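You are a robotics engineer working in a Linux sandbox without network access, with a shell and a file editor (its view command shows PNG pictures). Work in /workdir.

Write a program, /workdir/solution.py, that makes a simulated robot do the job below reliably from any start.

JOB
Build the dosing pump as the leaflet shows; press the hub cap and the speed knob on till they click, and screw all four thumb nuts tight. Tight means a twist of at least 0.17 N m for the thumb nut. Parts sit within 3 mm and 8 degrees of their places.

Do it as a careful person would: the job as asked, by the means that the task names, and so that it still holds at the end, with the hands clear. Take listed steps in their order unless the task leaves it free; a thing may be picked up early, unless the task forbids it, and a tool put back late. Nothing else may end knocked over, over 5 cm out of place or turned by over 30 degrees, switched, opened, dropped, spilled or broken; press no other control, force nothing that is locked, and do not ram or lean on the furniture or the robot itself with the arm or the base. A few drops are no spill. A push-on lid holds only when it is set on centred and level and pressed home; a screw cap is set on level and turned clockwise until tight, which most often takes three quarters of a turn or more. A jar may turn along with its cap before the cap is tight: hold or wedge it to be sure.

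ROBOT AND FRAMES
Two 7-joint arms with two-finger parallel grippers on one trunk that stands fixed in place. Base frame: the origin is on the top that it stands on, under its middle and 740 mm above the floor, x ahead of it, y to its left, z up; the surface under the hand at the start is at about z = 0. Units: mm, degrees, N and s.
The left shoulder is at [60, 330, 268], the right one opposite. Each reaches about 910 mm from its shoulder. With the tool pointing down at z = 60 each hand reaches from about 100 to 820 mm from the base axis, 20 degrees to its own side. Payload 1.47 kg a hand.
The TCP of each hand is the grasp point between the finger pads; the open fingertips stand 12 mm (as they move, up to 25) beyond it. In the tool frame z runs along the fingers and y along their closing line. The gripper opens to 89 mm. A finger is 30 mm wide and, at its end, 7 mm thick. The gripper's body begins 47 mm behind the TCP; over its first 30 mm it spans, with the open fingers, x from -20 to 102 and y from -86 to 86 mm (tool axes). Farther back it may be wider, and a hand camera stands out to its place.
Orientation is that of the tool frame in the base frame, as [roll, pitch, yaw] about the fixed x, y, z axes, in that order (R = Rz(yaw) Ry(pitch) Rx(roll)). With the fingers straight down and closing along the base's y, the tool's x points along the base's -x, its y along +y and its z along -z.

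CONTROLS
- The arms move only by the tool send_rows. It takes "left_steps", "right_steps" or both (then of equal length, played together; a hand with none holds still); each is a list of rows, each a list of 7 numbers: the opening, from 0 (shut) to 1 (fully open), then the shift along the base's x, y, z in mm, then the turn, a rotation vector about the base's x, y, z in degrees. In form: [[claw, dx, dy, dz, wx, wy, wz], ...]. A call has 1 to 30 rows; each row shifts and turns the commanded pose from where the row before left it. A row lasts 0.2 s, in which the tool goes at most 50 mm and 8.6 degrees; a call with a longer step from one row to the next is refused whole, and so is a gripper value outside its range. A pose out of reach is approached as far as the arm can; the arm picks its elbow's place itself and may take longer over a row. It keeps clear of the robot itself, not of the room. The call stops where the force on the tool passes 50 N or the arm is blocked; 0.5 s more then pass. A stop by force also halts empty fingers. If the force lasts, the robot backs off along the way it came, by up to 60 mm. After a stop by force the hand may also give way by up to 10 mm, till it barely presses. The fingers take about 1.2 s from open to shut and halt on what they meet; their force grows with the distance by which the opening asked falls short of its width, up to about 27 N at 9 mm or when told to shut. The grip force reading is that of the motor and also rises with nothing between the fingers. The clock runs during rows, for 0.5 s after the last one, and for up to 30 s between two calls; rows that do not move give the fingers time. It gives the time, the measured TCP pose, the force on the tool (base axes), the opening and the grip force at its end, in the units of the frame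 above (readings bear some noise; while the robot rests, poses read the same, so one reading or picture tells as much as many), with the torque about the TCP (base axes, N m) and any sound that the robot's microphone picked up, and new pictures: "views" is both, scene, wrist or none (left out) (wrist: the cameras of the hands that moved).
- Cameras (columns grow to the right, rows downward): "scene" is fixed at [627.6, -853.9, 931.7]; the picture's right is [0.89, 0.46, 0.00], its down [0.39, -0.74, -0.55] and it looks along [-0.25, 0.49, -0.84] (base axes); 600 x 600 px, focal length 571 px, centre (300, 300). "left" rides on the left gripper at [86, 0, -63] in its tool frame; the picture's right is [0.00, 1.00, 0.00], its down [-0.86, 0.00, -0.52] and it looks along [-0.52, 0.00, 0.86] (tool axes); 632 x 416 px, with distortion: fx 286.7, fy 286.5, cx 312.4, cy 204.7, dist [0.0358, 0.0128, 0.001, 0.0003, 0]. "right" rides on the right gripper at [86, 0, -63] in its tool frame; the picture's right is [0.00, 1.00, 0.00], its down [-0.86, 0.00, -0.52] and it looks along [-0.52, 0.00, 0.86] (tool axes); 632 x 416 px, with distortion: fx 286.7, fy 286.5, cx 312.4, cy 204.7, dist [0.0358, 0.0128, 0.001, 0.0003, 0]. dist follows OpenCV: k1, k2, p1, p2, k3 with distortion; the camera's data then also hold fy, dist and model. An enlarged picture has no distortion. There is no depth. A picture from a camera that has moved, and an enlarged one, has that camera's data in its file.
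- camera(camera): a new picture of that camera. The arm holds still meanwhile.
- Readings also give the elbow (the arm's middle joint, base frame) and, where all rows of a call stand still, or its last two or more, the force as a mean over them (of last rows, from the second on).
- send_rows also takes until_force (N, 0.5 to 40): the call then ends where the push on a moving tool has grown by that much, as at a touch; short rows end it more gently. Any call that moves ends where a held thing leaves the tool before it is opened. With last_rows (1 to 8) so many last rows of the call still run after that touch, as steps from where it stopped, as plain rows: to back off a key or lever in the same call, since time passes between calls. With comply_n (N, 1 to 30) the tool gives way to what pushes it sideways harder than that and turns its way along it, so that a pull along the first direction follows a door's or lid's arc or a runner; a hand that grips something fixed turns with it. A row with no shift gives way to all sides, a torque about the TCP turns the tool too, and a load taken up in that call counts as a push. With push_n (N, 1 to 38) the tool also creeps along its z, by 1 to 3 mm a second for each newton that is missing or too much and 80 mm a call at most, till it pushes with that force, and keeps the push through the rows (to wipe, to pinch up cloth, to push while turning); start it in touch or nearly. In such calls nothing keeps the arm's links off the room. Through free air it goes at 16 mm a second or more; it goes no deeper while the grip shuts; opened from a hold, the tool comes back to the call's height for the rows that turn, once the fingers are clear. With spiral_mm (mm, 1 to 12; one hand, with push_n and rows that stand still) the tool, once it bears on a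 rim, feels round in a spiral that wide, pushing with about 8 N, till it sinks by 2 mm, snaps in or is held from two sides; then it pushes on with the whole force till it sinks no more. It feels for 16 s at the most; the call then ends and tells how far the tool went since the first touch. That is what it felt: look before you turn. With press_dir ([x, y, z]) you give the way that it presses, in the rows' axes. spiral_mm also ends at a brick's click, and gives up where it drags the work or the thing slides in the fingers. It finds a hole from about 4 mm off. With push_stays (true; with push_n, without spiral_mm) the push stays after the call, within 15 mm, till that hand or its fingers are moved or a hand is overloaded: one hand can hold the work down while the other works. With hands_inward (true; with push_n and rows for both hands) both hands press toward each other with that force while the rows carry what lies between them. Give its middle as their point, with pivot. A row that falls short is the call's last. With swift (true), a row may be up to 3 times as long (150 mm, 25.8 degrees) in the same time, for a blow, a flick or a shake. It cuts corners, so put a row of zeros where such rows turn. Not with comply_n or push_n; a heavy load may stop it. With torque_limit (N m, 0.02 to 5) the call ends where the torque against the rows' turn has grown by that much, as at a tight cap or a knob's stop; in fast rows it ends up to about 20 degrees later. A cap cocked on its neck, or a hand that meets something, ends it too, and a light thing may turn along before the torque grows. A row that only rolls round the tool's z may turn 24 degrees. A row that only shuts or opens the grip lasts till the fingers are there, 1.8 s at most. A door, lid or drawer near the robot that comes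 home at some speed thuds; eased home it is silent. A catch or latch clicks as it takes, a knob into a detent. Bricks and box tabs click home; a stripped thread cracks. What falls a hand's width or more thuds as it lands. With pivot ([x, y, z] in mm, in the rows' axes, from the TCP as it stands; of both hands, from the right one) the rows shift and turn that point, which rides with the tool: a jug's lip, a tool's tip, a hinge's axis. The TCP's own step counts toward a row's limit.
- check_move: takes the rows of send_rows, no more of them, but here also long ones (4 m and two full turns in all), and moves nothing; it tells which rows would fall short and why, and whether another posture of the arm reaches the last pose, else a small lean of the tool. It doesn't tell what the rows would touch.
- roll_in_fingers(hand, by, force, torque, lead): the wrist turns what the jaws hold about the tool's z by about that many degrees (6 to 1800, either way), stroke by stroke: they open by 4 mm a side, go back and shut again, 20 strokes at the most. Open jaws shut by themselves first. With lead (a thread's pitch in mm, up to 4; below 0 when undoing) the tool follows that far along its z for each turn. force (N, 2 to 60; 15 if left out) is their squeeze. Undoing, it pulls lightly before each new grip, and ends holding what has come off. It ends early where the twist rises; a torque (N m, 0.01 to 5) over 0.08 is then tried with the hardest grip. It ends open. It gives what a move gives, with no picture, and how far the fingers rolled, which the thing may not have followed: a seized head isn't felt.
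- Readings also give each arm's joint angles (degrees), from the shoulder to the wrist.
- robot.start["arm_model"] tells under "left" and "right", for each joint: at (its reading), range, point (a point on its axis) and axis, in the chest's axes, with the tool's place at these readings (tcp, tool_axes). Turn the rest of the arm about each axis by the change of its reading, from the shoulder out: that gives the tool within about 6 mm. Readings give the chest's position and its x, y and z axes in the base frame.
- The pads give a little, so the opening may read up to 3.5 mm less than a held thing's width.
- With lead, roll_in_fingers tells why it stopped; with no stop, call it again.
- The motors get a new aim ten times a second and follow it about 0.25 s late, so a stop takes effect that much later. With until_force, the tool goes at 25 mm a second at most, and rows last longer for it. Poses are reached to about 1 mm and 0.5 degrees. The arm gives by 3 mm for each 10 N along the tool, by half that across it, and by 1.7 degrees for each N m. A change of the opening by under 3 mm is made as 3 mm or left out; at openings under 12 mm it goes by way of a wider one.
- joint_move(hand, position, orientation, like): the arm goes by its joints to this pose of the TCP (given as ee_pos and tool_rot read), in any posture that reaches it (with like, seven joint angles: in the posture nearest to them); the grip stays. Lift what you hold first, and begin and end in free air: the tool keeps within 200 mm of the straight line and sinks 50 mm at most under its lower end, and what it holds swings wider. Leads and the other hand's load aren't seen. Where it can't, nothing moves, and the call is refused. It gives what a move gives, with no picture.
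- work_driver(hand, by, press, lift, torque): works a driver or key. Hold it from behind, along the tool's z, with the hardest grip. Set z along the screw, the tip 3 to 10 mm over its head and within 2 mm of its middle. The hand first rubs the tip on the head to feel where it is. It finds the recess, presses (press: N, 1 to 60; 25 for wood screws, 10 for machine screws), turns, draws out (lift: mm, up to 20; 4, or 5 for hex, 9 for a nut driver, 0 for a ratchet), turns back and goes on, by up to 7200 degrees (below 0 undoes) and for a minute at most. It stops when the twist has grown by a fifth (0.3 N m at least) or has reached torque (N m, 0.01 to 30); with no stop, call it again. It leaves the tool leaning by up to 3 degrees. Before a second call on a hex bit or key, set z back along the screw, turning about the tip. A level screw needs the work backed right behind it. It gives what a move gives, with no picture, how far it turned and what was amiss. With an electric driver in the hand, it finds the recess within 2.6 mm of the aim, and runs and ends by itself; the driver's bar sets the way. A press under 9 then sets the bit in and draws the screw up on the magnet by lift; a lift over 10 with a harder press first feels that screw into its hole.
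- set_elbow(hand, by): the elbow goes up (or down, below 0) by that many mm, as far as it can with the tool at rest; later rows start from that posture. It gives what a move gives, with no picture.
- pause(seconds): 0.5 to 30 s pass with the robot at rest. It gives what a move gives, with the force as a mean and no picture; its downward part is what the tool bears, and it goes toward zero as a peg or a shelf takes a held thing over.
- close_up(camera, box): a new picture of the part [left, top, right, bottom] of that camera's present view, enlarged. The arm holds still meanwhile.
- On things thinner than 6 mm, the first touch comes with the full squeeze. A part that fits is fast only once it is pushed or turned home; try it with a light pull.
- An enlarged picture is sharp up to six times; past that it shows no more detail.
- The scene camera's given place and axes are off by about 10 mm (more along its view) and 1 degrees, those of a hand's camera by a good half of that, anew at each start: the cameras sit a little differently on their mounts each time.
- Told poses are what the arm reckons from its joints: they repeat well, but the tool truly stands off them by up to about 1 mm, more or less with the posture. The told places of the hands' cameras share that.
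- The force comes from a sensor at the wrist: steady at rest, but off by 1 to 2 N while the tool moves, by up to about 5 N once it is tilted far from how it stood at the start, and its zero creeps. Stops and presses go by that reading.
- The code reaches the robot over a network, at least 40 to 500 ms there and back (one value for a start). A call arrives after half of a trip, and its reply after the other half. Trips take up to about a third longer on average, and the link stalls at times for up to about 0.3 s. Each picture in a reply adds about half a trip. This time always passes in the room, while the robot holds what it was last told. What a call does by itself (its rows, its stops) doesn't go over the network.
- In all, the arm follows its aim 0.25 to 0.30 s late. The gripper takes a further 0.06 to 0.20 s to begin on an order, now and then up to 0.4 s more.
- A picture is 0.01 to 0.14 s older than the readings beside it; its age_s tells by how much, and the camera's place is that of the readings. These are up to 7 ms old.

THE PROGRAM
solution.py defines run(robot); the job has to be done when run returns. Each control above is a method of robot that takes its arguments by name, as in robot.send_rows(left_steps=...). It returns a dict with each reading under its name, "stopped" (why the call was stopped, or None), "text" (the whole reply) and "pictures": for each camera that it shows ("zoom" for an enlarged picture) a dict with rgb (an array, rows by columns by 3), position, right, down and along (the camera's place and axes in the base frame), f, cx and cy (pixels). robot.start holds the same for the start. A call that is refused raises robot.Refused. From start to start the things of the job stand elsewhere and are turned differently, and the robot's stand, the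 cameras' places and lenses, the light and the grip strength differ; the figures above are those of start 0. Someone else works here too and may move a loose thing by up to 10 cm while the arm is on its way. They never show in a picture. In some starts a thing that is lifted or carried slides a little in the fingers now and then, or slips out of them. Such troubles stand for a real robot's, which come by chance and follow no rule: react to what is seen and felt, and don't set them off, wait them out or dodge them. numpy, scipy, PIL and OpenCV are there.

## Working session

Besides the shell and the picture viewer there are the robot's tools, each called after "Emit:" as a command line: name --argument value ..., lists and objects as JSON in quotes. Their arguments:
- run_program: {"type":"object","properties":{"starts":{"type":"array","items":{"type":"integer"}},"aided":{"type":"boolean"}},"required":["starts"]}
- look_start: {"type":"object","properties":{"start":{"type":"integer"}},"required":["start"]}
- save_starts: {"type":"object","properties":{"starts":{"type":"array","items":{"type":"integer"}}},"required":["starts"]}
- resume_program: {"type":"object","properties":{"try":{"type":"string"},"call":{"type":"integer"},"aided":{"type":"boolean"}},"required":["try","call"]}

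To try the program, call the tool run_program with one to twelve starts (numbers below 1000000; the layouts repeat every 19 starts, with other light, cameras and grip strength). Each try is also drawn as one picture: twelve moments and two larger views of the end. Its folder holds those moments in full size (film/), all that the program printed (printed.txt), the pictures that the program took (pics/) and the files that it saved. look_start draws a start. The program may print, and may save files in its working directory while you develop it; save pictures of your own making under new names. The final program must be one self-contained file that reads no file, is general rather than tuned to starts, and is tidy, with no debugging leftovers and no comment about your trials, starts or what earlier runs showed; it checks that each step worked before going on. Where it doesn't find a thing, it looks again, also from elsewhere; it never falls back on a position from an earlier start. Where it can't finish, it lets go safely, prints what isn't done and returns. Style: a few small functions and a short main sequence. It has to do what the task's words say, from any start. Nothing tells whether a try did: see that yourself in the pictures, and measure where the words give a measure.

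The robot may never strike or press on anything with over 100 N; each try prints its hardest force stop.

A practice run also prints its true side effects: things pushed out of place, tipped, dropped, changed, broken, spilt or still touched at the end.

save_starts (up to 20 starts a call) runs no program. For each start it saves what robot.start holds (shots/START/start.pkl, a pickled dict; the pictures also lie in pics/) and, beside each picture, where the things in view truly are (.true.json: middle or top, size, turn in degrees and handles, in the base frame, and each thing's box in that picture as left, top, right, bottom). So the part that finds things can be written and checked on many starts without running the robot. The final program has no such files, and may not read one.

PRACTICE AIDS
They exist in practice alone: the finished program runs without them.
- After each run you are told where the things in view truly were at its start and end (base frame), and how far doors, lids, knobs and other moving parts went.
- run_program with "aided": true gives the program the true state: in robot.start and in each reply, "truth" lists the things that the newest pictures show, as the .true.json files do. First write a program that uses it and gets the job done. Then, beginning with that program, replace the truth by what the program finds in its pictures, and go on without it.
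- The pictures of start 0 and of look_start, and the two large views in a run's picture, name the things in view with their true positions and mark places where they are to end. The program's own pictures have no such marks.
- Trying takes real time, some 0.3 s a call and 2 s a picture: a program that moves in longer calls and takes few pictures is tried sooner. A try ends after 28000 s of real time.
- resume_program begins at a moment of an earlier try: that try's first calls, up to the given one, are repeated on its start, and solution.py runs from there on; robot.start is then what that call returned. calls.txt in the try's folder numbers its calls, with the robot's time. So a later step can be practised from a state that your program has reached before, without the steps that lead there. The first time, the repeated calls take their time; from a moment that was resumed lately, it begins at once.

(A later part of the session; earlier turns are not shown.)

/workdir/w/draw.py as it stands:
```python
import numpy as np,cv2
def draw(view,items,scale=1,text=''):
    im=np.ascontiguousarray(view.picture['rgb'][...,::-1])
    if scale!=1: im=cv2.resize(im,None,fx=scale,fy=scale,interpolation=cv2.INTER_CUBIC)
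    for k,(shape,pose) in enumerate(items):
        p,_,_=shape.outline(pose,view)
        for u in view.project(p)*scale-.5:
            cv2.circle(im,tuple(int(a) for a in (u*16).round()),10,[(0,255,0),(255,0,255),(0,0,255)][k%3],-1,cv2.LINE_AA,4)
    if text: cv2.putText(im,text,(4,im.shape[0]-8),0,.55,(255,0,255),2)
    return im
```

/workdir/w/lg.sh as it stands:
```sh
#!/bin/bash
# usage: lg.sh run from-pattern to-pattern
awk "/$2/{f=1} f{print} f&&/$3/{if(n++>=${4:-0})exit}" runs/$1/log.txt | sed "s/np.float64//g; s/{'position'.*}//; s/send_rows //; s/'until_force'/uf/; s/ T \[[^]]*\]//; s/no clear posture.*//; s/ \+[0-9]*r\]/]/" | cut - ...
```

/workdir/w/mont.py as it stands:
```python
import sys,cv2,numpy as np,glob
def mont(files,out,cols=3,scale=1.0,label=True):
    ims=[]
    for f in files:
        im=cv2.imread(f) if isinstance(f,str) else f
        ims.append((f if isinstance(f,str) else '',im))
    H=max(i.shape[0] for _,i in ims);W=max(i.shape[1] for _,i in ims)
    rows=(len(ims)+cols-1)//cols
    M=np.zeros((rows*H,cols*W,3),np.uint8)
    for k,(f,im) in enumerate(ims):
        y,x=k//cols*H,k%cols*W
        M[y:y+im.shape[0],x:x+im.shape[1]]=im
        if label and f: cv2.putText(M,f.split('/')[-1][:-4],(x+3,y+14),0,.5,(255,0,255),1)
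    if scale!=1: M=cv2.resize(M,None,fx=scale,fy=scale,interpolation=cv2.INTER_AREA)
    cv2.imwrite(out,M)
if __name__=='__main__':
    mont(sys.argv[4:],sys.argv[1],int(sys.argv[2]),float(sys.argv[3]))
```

```bash
cd /workdir && w/lg.sh 023_start29 "STEP 6" "STEP 7" | grep -v "check:\|fit#.*share=0.[0-3]\|feel left" | sed -n '1,32p'; echo; grep -n "Trying\|STEP" runs/023_start30/log.txt | cut -c1-90 | grep -B1 Trying
```

```text
[ 254   346s] === STEP 6 roller
[ 254   346s] direct roller (139.2,-263.3,9.0 y127.7 l90.0) None
[ 270   346s] direct roller (124.6,-224.9,0.0 y0.1 l0.0) None
[ 271   346s] righting roller (139.2,-263.3,9.0 y127.7 l90.0) ('pick', '(157.6,-249.1,34.0 roll179 tilt-22.0 wr239)', 'w', (18.0), 'tipping', 90, 'cost', (1.4))
[ 274   355s]   travel -> (175.3,-235.6,89.8 roll179 tilt-21.9 wr261) [ 65. -39. -30. 170. -17.  68.  16.]
[ 275   355s]   fit#203 ROLLER (139.3,-263.7,9.0 y127.6 l90.0) d=[ 0.13 -0.35  0.  ] t=[-0.   -0.   -0.14] share=0.86 len=172
[ 277   359s]   n=6 {uf: 6} [ 157.5 -249.2   34. ] w 23.5 F [ 0.   0.  -0.2] 
[ 279   362s] taken w 16.3 hold [-12.1    0.    31.84] nominal [-12.27   0.    31.85]
[ 282   364s]   keys {'stopped': 'stopped in row 5 (right hand): the held thing left the tool; the commanded pose is now the measured one', 'time': 363.9, "right joints allow a turn about th
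[ 282   364s]   n=22 {} [ 206.5 -236.3  215.8] w 0.0 F [0. 0. 0.] heard: thud | stopped in row 5 (right hand): the held thing left the tool; the commanded pose is now the measured one
Trying again, since the arm stopped in row 5 (right hand): the held thing left the tool; the commanded pose is now the measured one.
[ 287   371s]   joint_move n=0 {'hand': 'right', 'position': [380.0436914414283, -125.12922226792853, 340.0], 'orientation': [180.0, 2.5444437451708134e-14, 32.624680444675946], 'like': [32.
[ 289   374s]   travel -> (238.8,-215.5,127.8 roll180 tilt-19.6 wr313) [ 24. -27.   9. 158.   4.  68.  -4.]
[ 290   374s]   fit#205 NUT (229.5,-254.9,23.4 y-137.1 l81.9) d=[  9.01 -11.93  -1.59] t=[   7.34   57.26 -165.19] share=0.40 len=155
[ 290   374s] examine roller [ 206.5  -236.3    12.05] -> None
[ 292   379s]   travel -> (288.9,-232.9,237.9 roll165 tilt-19.7 wr345) [ 14. -28.   4. 140.   6.  87.  13.]
[ 295   383s]   travel -> (244.6,-163.3,237.4 roll195 tilt-19.8 wr345) [ 32. -29.  13. 140.  -1.  87. -20.]
[ 298   386s]   travel -> (167.9,-257.1,116.1 roll192 tilt-20.0 wr229) [ 32. -50.  11. 173.   2.  76. -18.]
[ 299   386s]   fit#210 ROLLER (142.8,-278.7,9.0 y2.7 l90.0) d=[-2.76  0.28 -1.  ] t=[89.98  2.16  2.16] share=0.83 len=159
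[ 299   386s] examine roller [ 146.   -289.      0.05] -> ('roller', array([ 143.24, -288.72,    9.05]), '(142.8,-278.7,9.0 y2.7 l90.0)')
[ 315   386s] direct roller (124.6,-224.9,0.0 y0.1 l0.0) None
[ 315   386s] direct roller (142.8,-278.7,9.0 y2.7 l90.0) None
[ 316   386s] righting roller (124.6,-224.9,0.0 y0.1 l0.0) ('pick', '(123.5,-226.0,30.4 roll173 tilt-22.0 wr233)', 'w', (18.0), 'tipping', 0, 'cost', (-1.1))
[ 319   398s]   travel -> (139.2,-210.4,86.0 roll173 tilt-22.1 wr255) [ 36. -37.  19. 172.  14.  67.  -3.]
[ 320   398s]   fit#211 ROLLER (124.5,-224.5,0.0 y-0.1 l0.0) d=[-0.11  0.41  0.  ] t=[ 0.    0.   -0.23] share=0.94 len=154
[ 322   401s]   n=6 {uf: 6} [ 123.8 -225.4   31.1] w 24.0 F [ 0.2 -0.2 -0.1] 
[ 324   404s] taken w 17.5 hold [12.6   0.   28.19] nominal [12.75  0.   27.63]
[ 327   410s]   travel -> (424.1,-649.3,90.5 roll180 tilt-22.1 wr597) [-22.  31. -22.  99.  11.  75.  -8.]
[ 328   410s]   fit#212 ROLLER (424.9,-649.8,59.7 y-86.0 l0.3) d=[-0.    0.26  0.05] t=[-0.06 -0.13  0.02] share=0.86 len=111
[ 328   410s] hold [12.44 -0.2  28.2 ] axis [-21.41   0.23 -53.15] w 17.5
[ 330   414s]   n=12 {uf: 3} [ 423.9 -649.9   30.9] w 17.5 F [-0.4 -0.1  0. ] stopped in row 12 TOUCH
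[ 334   420s]   travel -> (424.8,-650.7,123.0 roll181 tilt-0.1 wr486) [-18.  12. -24. 122.   7.  48.  -6.]

451:[ 465   486s  472r] === STEP 10 track housing
458:Trying again, since the arm stopped in row 4 (right hand): the held thing left the too
--
507:[ 535   575s  546r] === STEP 12 outlet fitting
514:Trying again, since the outlet fitting was not gripped.
--
768:[ 696   785s  721r] === STEP 17 thumb nut
778:Trying again, since the arm stopped in row 5 (right hand): the held thing left the too
```

```bash
cd /workdir && sed -i "s/if n=='roll_in_fingers' or 'heard' in r\['text'\]: log('  keys'.*/pass/" w/dev.py; sed -i "s/s\/{'position'.\*}\/\//s\/{'hand': 'right', 'position'.*}\/\//" w/lg.sh; (w/lg.sh 023_start30 "STEP 10" "STEP 11" ; w/lg.sh 023_start30 "STEP 12" "STEP 13"; w/lg.sh 023_start30 "STEP 17" "STEP 18") | grep -v "check:\|fit#.*share=0.[0-3]\|feel left\|keys\|LANDM\|joint_move" | cut -c1-170; grep -h "keys" runs/023_start30/log.txt | grep -o "'heard.*" | sort | uniq -c
```

```text
[ 465   486s] === STEP 10 track housing
[ 467   486s] direct track housing (504.7,-407.5,0.6 y-32.1 l0.0) ('pick', '(526.0,-373.6,69.7 roll153 tilt-0.0 wr468)', 'turn', 0)
[ 470   490s]   travel -> (526.5,-373.8,129.9 roll153 tilt0.1 wr468) [ 60.  18. -68. 125.  22.  50.  10.]
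[ 471   490s]   fit#116 HOUSING (504.7,-407.0,0.6 y-32.1 l0.0) d=[0.03 0.45 0.  ] t=[ 0.    0.   -0.01] share=0.71 len=837
[ 473   493s]   n=7 {uf: 6} [ 526.  -373.4   69.3] w 25.8 F [ 0.7 -0.5  0.6] 
[ 475   496s]   n=4 {} [ 526.2 -372.9  129.7] w 0.0 F [ 0.6 -0.5  0.5] stopped in row 4 (right hand): the held thing left the tool; the commanded pose is now the measured
Trying again, since the arm stopped in row 4 (right hand): the held thing left the tool; the commanded pose is now the measured one.
[ 482   507s]   travel -> (526.5,-372.1,202.2 roll180 tilt-0.1 wr469) [-15.   1.  10. 120.  -0.  59.   0.]
[ 483   507s] examine track housing [ 526.3  -372.9     0.56] -> None
[ 485   510s]   travel -> (459.4,-325.5,226.2 roll134 tilt20.1 wr321) [-16. -26.  20. 146.  -6.  42.  43.]
[ 488   513s]   travel -> (451.7,-406.9,226.5 roll227 tilt20.0 wr322) [  4. -25. -19. 146.   7.  43. -44.]
[ 489   513s] large HOUSING (507.1,-406.8,0.6 y-32.3 l0.0)
[ 491   520s]   travel -> (507.2,-407.1,202.7 roll180 tilt-0.1 wr454) [ -1.  -1.  -8. 123.  -0.  59.  -0.]
[ 492   520s]   fit#118 HOUSING (507.4,-406.7,0.6 y-32.3 l0.0) d=[0.3  0.14 0.  ] t=[  0.     0.   -32.31] share=0.74 len=917
[ 492   520s] examine track housing [ 507.11 -406.81    0.56] -> ('track housing', array([ 507.41, -406.67,   28.56]), '(507.4,-406.7,0.6 y-32.3 l0.0)')
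[ 494   520s] direct track housing (507.4,-406.7,0.6 y-32.3 l0.0) ('pick', '(528.8,-372.9,69.7 roll153 tilt-0.0 wr471)', 'turn', 0)
[ 497   525s]   travel -> (528.8,-372.4,129.8 roll152 tilt-0.0 wr471) [  1.   8.  -6. 125.   1.  48.  27.]
[ 498   525s]   fit#119 HOUSING (507.4,-406.4,0.6 y-32.3 l0.0) d=[-0.05  0.31  0.  ] t=[ 0.    0.   -0.03] share=0.65 len=837
[ 500   528s]   n=7 {uf: 6} [ 528.9 -372.2   69.5] w 25.8 F [ 0.3 -0.4  0.2] 
[ 502   531s] taken w 20.1 hold [ 0.07 40.   68.84] nominal [ 0.   40.   69.09]
[ 504   534s]   travel -> (339.0,-255.3,251.9 roll120 tilt0.1 wr289) [  8. -38.   6. 146.   4.  72.  56.]
[ 507   534s]   fit#122 HOUSING (310.9,-284.2,183.7 y-45.4 l0.1) d=[ 0.02 -0.44  0.52] t=[ 0.04 -0.16 -0.56] share=0.75 len=627
[ 507   534s] hold [ 0.44 40.23 68.32] axis [  0.02   0.14 -57.3 ] w 20.1
[ 507   534s] aim (338.9,-254.4,131.0 roll120 tilt0.0 wr289)
[ 509   538s]   n=8 {uf: 8} [ 338.7 -254.6  202.6] w 20.1 F [ 0.2  0.  -2.8] 
[ 510   544s]   n=30 {uf: 6} [ 338.5 -254.5  143.2] w 20.1 F [ 0.4 -0.4 -2.7] 
[ 511   546s]   n=8 {uf: 6} [ 339.1 -253.9  130.9] w 20.1 F [ 0.4  0.  -2.2] stopped in row 8 TOUCH
[ 514   549s]   fit#123 HOUSING (311.2,-282.9,62.5 y-44.8 l0.0) d=[ 0.19  0.76 -0.25] t=[-0.02 -0.01  0.13] share=0.74 len=792
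[ 514   549s] CHECKPOINT 11 call 514
[ 514   549s] === STEP 11 inlet fitting
[ 535   575s] === STEP 12 outlet fitting
[ 535   575s] direct outlet fitting (548.8,-664.1,10.7 y61.8 l82.7) None
[ 536   575s] righting outlet fitting (548.8,-664.1,10.7 y61.8 l82.7) ('pick', '(562.3,-669.0,36.9 roll200 tilt-0.0 wr606)', 'w', (38.5), 'tipping', 0, 'cost', (-0.3))
[ 539   581s]   travel -> (562.9,-668.8,96.6 roll200 tilt0.1 wr606) [-13.  37. -27.  91.  20.  56. -32.]
[ 540   581s]   fit#129 FITTING (548.3,-664.0,10.7 y61.9 l82.7) d=[-0.5   0.07  0.  ] t=[-0.    0.    0.05] share=0.48 len=329
[ 542   584s]   n=7 {uf: 6} [ 561.9 -668.9   37. ] w 44.1 F [ 0.2 -0.2  0.1] 
Trying again, since the outlet fitting was not gripped.
[ 550   599s]   travel -> (562.1,-670.2,141.0 roll180 tilt0.0 wr606) [-24.  32. -13.  89.   8.  60.  -5.]
[ 551   599s]   fit#130 FITTING (572.8,-680.8,9.4 y-17.8 l90.0) d=[-4.2  -8.97 -5.7 ] t=[-13.94 -89.21 -13.94] share=0.56 len=344
[ 551   599s] examine outlet fitting [ 562.34 -669.95    0.56] -> ('outlet fitting', array([ 558.15, -678.92,    9.36]), '(572.8,-680.8,9.4 y-17.8 l90.0)')
[ 551   599s] direct outlet fitting (572.8,-680.8,9.4 y-17.8 l90.0) None
[ 552   599s] righting outlet fitting (572.8,-680.8,9.4 y-17.8 l90.0) ('pick', '(555.4,-687.5,27.2 roll108 tilt-0.0 wr611)', 'w', (29.0), 'tipping', 0, 'cost', (-1.4))
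[ 555   607s]   travel -> (555.4,-687.4,87.2 roll108 tilt-0.2 wr612) [-16.  39. -25.  90.  19.  56.  61.]
[ 556   607s]   fit#131 FITTING (573.1,-680.7,9.4 y-17.8 l90.0) d=[0.32 0.04 0.  ] t=[-0.    0.   -0.01] share=0.68 len=289
[ 558   610s]   n=6 {uf: 6} [ 555.6 -687.1   26.8] w 35.3 F [0.6 0.2 0.4] 
[ 560   612s] taken w 28.9 hold [-11.53 -14.5   17.49] nominal [-11.7  -14.5   17.82]
[ 563   618s]   travel -> (545.8,-367.8,86.2 roll180 tilt0.1 wr487) [ -1.  15.  -3. 124.   1.  42.  -1.]
[ 564   618s]   fit#132 FITTING (534.3,-352.7,69.3 y27.9 l89.8) d=[-1.11 -0.25  0.66] t=[-0.16  0.2   0.22] share=0.59 len=257
[ 564   618s]   fit#145 FITTING (529.5,-352.2,65.9 y-32.4 l90.8) d=[-0.29 -0.2   0.01] t=[ 0.87  1.32 -1.28] share=0.51 len=259
[ 564   618s]   fit#146 FITTING (528.3,-351.8,63.5 y175.1 l89.9) d=[-1.05  0.21 -0.59] t=[0.09 1.97 0.11] share=0.50 len=218
[ 564   618s]   fit#162 FITTING (533.4,-352.6,68.8 y176.0 l90.1) d=[ 0.83 -0.36  0.15] t=[ 0.33  2.86 -0.09] share=0.43 len=224
[ 564   618s]   fit#164 FITTING (533.5,-352.6,70.8 y-4.6 l90.1) d=[ 0.83 -0.35  0.45] t=[0.08 0.28 0.2 ] share=0.41 len=262
[ 564   618s]   fit#165 FITTING (534.0,-352.7,69.1 y22.8 l89.8) d=[ 1.59 -0.47  0.44] t=[-0.14  0.21  0.24] share=0.57 len=259
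[ 564   618s]   fit#166 FITTING (533.3,-352.5,67.2 y178.8 l90.5) d=[ 0.79 -0.27 -0.01] t=[ 0.55  0.95 -0.66] share=0.50 len=227
[ 564   618s]   fit#169 FITTING (532.0,-352.3,67.6 y-6.2 l90.1) d=[-0.73 -0.08  0.48] t=[-0.21 -4.13 -0.18] share=0.45 len=261
[ 564   618s]   fit#184 FITTING (536.5,-352.7,72.9 y-6.8 l90.3) d=[ 0.68 -0.22 -0.42] t=[ 0.2  -0.71 -0.44] share=0.42 len=246
[ 564   618s]   fit#185 FITTING (536.4,-352.8,70.8 y172.9 l90.0) d=[ 0.92 -0.32 -0.81] t=[-0.11 -0.91 -0.12] share=0.60 len=228
[ 564   618s]   fit#189 FITTING (534.8,-352.7,69.6 y-4.2 l90.0) d=[-0.94 -0.27 -0.48] t=[-0.38 -4.63 -0.12] share=0.48 len=260
[ 564   618s]   fit#190 FITTING (534.3,-352.7,69.3 y27.9 l89.8) d=[-1.11 -0.25  0.66] t=[-0.16  0.2   0.22] share=0.59 len=257
[ 564   618s]   fit#191 FITTING (534.0,-352.6,67.7 y178.2 l90.4) d=[-1.51 -0.17  0.5 ] t=[ 0.45  0.81 -0.51] share=0.50 len=226
[ 564   618s]   fit#209 FITTING (537.4,-352.8,73.5 y-6.6 l90.3) d=[-1.38 -0.14  0.25] t=[ 0.16 -1.01 -0.34] share=0.40 len=255
[ 564   618s]   fit#210 FITTING (537.1,-352.9,71.3 y169.2 l89.9) d=[-1.33 -0.22 -0.26] t=[-0.22 -1.22  0.16] share=0.59 len=225
[ 564   618s]   fit#211 FITTING (537.6,-352.9,70.4 y176.1 l90.0) d=[-0.78 -0.23  0.27] t=[ 0.07  0.06 -0.03] share=0.51 len=222
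[ 564   618s] hold [-12.67 -14.16  16.87] axis [ 0.35 57.3  -0.18] w 28.9
[ 566   627s]   n=12 {uf: 3} [ 546.2 -368.1   26.7] w 28.9 F [0.5 0.4 0.5] stopped in row 12 TOUCH
[ 570   631s]   travel -> (536.2,-367.9,139.3 roll180 tilt0.1 wr477) [ -1.   8.  -3. 123.   1.  49.  -1.]
[ 571   631s]   fit#258 FITTING (534.8,-353.2,9.4 y85.8 l90.0) d=[ 0.1 -0.2 -5.7] t=[ 66.15 -71.23  66.15] share=0.61 len=292
[ 571   631s] examine outlet fitting [ 536.32 -367.67    0.56] -> ('outlet fitting', array([ 536.42, -367.87,    9.36]), '(534.8,-353.2,9.4 y85.8 l90.0)')
[ 571   631s] direct outlet fitting (534.8,-353.2,9.4 y85.8 l90.0) None
[ 572   631s] righting outlet fitting (534.8,-353.2,9.4 y85.8 l90.0) ('pick', '(535.8,-376.3,30.3 roll104 tilt-22.0 wr494)', 'w', (38.2), 'tipping', 90, 'cost', (-0.3))
[ 575   640s]   travel -> (534.0,-399.5,85.5 roll107 tilt-22.1 wr501) [ -7.  18. -10. 120.  32.  52.  55.]
[ 576   640s]   fit#259 FITTING (535.1,-353.0,9.4 y85.6 l90.0) d=[0.24 0.2  0.  ] t=[ 0.   -0.   -0.15] share=0.59 len=311
[ 578   642s]   n=6 {uf: 6} [ 536.7 -375.3   30.4] w 44.1 F [0.3 0.1 0.7] 
[ 580   645s] taken w 38.4 hold [-12.81   2.7   28.18] nominal [-13.44   2.7   28.02]
[ 583   652s]   travel -> (526.6,-383.9,83.2 roll278 tilt67.7 wr420) [-111.   94.   72.  136.  -43.   31.  -71.]
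[ 584   652s]   fit#260 FITTING (540.7,-368.7,60.3 y-124.3 l0.4) d=[-0.15 -0.74 -0.34] t=[-0.26 -0.34  0.15] share=0.69 len=239
[ 584   652s] hold [-13.37   3.1   27.65] axis [ 53.14  -0.31 -21.44] w 38.4
[ 586   656s]   n=12 {uf: 3} [ 525.3 -385.6   23. ] w 38.4 F [-0.3  0.2  1.6] stopped in row 12 TOUCH
[ 590   663s]   travel -> (536.1,-369.2,139.4 roll180 tilt-0.2 wr479) [-69.  20.  68. 122. -23.  53.  17.]
[ 591   663s]   fit#261 FITTING (538.8,-370.3,0.6 y-123.9 l0.0) d=[-0.69 -0.05 -0.  ] t=[  -0.     -0.   -123.94] share=0.59 len=269
[ 591   663s] examine outlet fitting [ 537.24 -368.73    0.56] -> ('outlet fitting', array([ 536.55, -368.78,   15.06]), '(538.8,-370.3,0.6 y-123.9 l0.0)')
[ 593   663s] direct outlet fitting (538.8,-370.3,0.6 y-123.9 l0.0) ('pick', '(530.5,-364.7,34.7 roll150 tilt-0.0 wr472)', 'turn', 0)
[ 596   669s]   travel -> (530.6,-364.2,94.7 roll150 tilt-0.2 wr472) [-60.  21.  57. 126. -25.  46.  48.]
[ 597   669s]   fit#262 FITTING (539.1,-370.1,0.6 y-124.2 l0.0) d=[0.35 0.2  0.  ] t=[ 0.    0.   -0.27] share=0.73 len=216
[ 599   672s]   n=7 {uf: 6} [ 530.6 -364.1   34.4] w 23.6 F [ 0.4  0.3 -0.2] 
[ 601   675s] taken w 17.9 hold [10.49 -0.   33.82] nominal [10.  -0.  34.1]
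[ 603   678s]   travel -> (275.5,-342.4,196.4 roll228 tilt-0.0 wr215) [-33. -60.  25. 163.  22.  76. -70.]
[ 605   678s]   fit#264 HOUSING (310.6,-282.7,62.3 y-44.8 l0.0) d=[-0.34 -0.15 -0.07] t=[ 0.   -0.   -0.01] share=0.74 len=572
[ 606   678s]   fit#265 FITTING (282.7,-336.0,162.6 y-45.6 l0.9) d=[-0.55 -0.93  0.02] t=[ 0.41 -0.71 -0.88] share=0.66 len=175
[ 606   678s] hold [ 9.64  0.37 33.76] axis [ -0.89   0.08 -57.29] w 17.9
[ 606   678s] aim (276.4,-342.0,122.2 roll228 tilt-0.9 wr219)
[ 608   682s]   n=9 {uf: 8} [ 276.7 -342.4  148.2] w 17.9 F [0.5 0.4 0.3] 
[ 609   686s]   n=15 {uf: 6} [ 277.1 -342.5  122.5] w 17.9 F [0.4 0.1 1.1] stopped in row 15 TOUCH
[ 612   689s]   fit#266 FITTING (283.6,-335.6,88.9 y-44.0 l0.4) d=[ 0.14 -0.16  0.49] t=[ 0.29 -0.29  0.85] share=0.76 len=101
[ 612   689s] CHECKPOINT 13 call 612
[ 612   689s] === STEP 13 cover
[ 696   785s] === STEP 17 thumb nut
[ 696   785s] direct thumb nut (631.1,-693.5,13.1 y16.7 l90.0) None
[ 698   785s] righting thumb nut (631.1,-693.5,13.1 y16.7 l90.0) ('pick', '(633.4,-701.2,40.1 roll140 tilt-0.0 wr683)', 'w', (25.0), 'tipping', 0, 'cost', (0.6))
[ 701   791s]   travel -> (633.5,-701.4,99.8 roll140 tilt0.0 wr683) [-51.  56.  34.  61. -30.  71.  53.]
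[ 702   791s]   fit#287 NUT (630.8,-693.8,13.1 y17.1 l90.0) d=[-0.22 -0.29  0.  ] t=[-0.   -0.    0.44] share=0.67 len=168
[ 704   795s]   n=7 {uf: 6} [ 633.4 -701.6   40.2] w 29.6 F [0.6 0.4 0.3] 
[ 706   799s] taken w 22.8 hold [-8.34  0.   27.54] nominal [-8.    0.   26.99]
[ 709   801s]   n=10 {} [ 614.8 -534.   109.9] w 0.0 F [-0.1  0.3  0.6] stopped in row 5 (right hand): the held thing left the tool; the commanded pose is now the measure
Trying again, since the arm stopped in row 5 (right hand): the held thing left the tool; the commanded pose is now the measured one.
[ 716   813s]   travel -> (614.7,-534.4,135.5 roll180 tilt0.0 wr591) [-29.  29.  10.  94.  -6.  58.   4.]
[ 717   813s] examine thumb nut [ 614.8  -534.1    12.56] -> None
[ 719   820s]   travel -> (562.1,-471.1,238.0 roll138 tilt19.9 wr442) [-22.  -1.  10. 122. -18.  45.  49.]
[ 722   823s]   travel -> (534.3,-548.7,237.9 roll222 tilt20.2 wr440) [-26.  -1.  -3. 122.  18.  44. -50.]
[ 725   827s]   travel -> (741.8,-501.3,136.1 roll180 tilt0.0 wr703) [-14.  58.  -0.  45.  -0.  78.   0.]
[ 726   827s]   fit#293 NUT (735.5,-505.4,10.1 y-155.7 l72.1) d=[ 1.29 -2.13 -2.14] t=[  0.28 -62.69 164.03] share=0.42 len=153
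[ 726   827s]   fit#294 NUT (732.2,-493.0,25.1 y34.6 l90.0) d=[-5.28  1.39  4.5 ] t=[87.   27.13 27.13] share=0.58 len=161
[ 726   827s] examine thumb nut [ 742.   -501.     12.56] -> ('thumb nut', array([ 736.72, -499.61,   25.06]), '(732.2,-493.0,25.1 y34.6 l90.0)')
[ 726   827s] direct thumb nut (732.2,-493.0,25.1 y34.6 l90.0) None
[ 727   827s] righting thumb nut (732.2,-493.0,25.1 y34.6 l90.0) ('pick', '(736.7,-499.6,43.1 roll139 tilt-0.0 wr698)', 'w', (25.0), 'tipping', 0, 'cost', (-2.1))
[ 730   836s]   travel -> (737.2,-499.8,103.4 roll139 tilt0.1 wr698) [-11.  56.  -6.  52.   6.  71.  39.]
[ 731   836s]   fit#299 NUT (731.6,-493.5,25.1 y35.3 l90.0) d=[-0.55 -0.46  0.  ] t=[0.   0.   0.62] share=0.62 len=168
[ 733   839s]   n=7 {uf: 6} [ 735.8 -499.9   40.9] w 30.8 F [0.3 0.4 0.1] 
[ 735   842s] taken w 22.8 hold [-7.62 -0.   15.85] nominal [-8.   -0.   17.99]
[ 738   844s]   travel -> (536.6,-367.6,89.4 roll180 tilt-0.3 wr480) [ -7.  13.   3. 125.  -1.  42.   1.]
[ 739   844s]   fit#300 NUT (528.9,-367.4,73.4 y85.2 l90.6) d=[-0.07 -0.5  -0.23] t=[ 0.02  0.41 -0.06] share=0.73 len=127
[ 739   844s] hold [-7.64  0.5  16.01] axis [57.3   0.11  0.31] w 22.8
[ 741   849s]   n=12 {uf: 3} [ 537.4 -368.    28.7] w 22.8 F [0.5 0.  0.2] stopped in row 12 TOUCH
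[ 745   852s]   travel -> (537.9,-368.6,123.5 roll180 tilt0.2 wr478) [ -7.  10.   3. 124.  -0.  47.   0.]
[ 746   852s]   fit#301 NUT (529.4,-367.7,13.1 y85.2 l90.0) d=[-0.29  0.17  4.5 ] t=[71.49 65.72 65.72] share=0.54 len=168
[ 746   852s] examine thumb nut [ 537.66 -368.51    0.56] -> ('thumb nut', array([ 537.37, -368.34,   13.06]), '(529.4,-367.7,13.1 y85.2 l90.0)')
[ 746   852s] direct thumb nut (529.4,-367.7,13.1 y85.2 l90.0) None
[ 747   852s] righting thumb nut (529.4,-367.7,13.1 y85.2 l90.0) ('pick', '(554.2,-369.8,30.9 roll180 tilt-22.0 wr608)', 'w', (25.0), 'tipping', 90, 'cost', (0.3))
[ 750   858s]   travel -> (577.2,-371.8,86.9 roll180 tilt-21.8 wr630) [-6. 36.  2. 89. -1. 77.  1.]
[ 751   858s]   fit#304 NUT (530.5,-367.7,13.1 y85.5 l90.0) d=[ 1.12 -0.    0.  ] t=[-0.   -0.    0.29] share=0.65 len=198
[ 753   861s]   n=7 {uf: 6} [ 554.7 -369.6   30.7] w 29.3 F [1.2 0.3 0.9] 
[ 755   863s] taken w 23.2 hold [-16.    -0.    25.61] nominal [-16.42  -0.    25.82]
[ 758   868s]   travel -> (526.8,-382.4,85.3 roll278 tilt67.7 wr419) [ -46.   24.   15.  132.   79.   64. -152.]
[ 759   868s]   fit#305 NUT (536.7,-367.9,60.5 y145.6 l0.7) d=[ 0.03 -0.1  -0.3 ] t=[ 0.08  0.03 -0.03] share=0.73 len=161
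[ 759   868s] hold [-16.3    0.08  25.67] axis [ 53.19   0.23 -21.32] w 23.2
[ 761   872s]   n=12 {uf: 3} [ 527.9 -382.4   26.5] w 23.2 F [-0.5  0.6  1.9] stopped in row 12 TOUCH
[ 765   879s]   travel -> (537.9,-367.8,122.9 roll180 tilt-0.2 wr480) [-24.  10.  20. 123.  -5.  47.   4.]
[ 766   879s]   fit#306 NUT (537.7,-367.4,0.6 y-0.0 l0.0) d=[-0.29  0.46  0.  ] t=[ 0.    0.   -0.02] share=0.66 len=213
[ 766   879s] examine thumb nut [ 538.02 -367.82    0.56] -> ('thumb nut', array([ 537.72, -367.36,    8.56]), '(537.7,-367.4,0.6 y-0.0 l0.0)')
[ 768   879s] direct thumb nut (537.7,-367.4,0.6 y-0.0 l0.0) ('pick', '(537.7,-367.4,30.6 roll184 tilt-0.0 wr479)', 'turn', 225)
[ 771   883s]   travel -> (537.0,-367.2,90.2 roll184 tilt-0.1 wr479) [-24.  14.  20. 125.  -7.  42.   1.]
[ 772   883s]   fit#309 NUT (538.1,-367.5,0.6 y180.0 l0.0) d=[ 0.42 -0.18  0.  ] t=[ 0.    0.   -0.02] share=0.75 len=208
[ 774   886s]   n=6 {uf: 6} [ 538.6 -367.4   30.7] w 29.3 F [0.4 0.  0.5] 
[ 776   889s] taken w 24.3 hold [-0.31  0.   30.14] nominal [ 0.    0.   29.99]
[ 778   891s]   travel -> (310.8,-339.6,213.8 roll182 tilt-0.1 wr252) [-20. -47.  16. 156.  12.  70. -14.]
[ 780   891s]   fit#311 guide17 (310.7,-283.5,0.4 y-45.0 l0.0) d=[ 0.15 -0.15 -0.  ] t=[ 0.  0. -0.] share=0.71 len=44
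[ 781   891s]   fit#312 NUT (310.5,-340.7,184.0 y179.9 l0.4) d=[ 0.08 -1.13  0.3 ] t=[-0.1   0.38 -0.08] share=0.80 len=146
[ 781   891s] hold [-0.28  1.15 29.84] axis [  0.28   0.1  -57.3 ] w 24.3
[ 781   891s] aim (310.8,-338.8,153.2 roll182 tilt0.3 wr249)
[ 783   895s]   n=9 {uf: 8} [ 310.5 -339.4  164. ] w 24.3 F [ 0.9  0.2 -0.1] 
[ 784   897s]   n=4 {uf: 6} [ 310.7 -339.6  159.1] w 24.3 F [0.3 0.1 0.7] stopped in row 4 TOUCH
[ 787   900s]   fit#313 NUT (310.9,-339.9,129.7 y179.9 l0.2) d=[ 0.43  0.03 -0.05] t=[-0.14  0.2  -0.03] share=0.82 len=208
[ 787   900s] CHECKPOINT 18 call 787
[ 787   900s] === STEP 18 speed knob
      1 'heard': 'snap', 'stopped in row 12 (right hand)': "the force on the tool changed by as much as was asked; the commanded pose now lies on the row's line, as far along as the tool got"}
      1 'heard': 'snap', 'stopped in row 9 (right hand)': "the force on the tool changed by as much as was asked; the commanded pose now lies on the row's line, as far along as the tool got"}
```

```bash
cd /workdir && python3 w/mont.py w/m1.png 3 1 runs/023_start30/fit{129,130,131,132,258,259,260,261,301}.jpg
```

```text
(no output)
```

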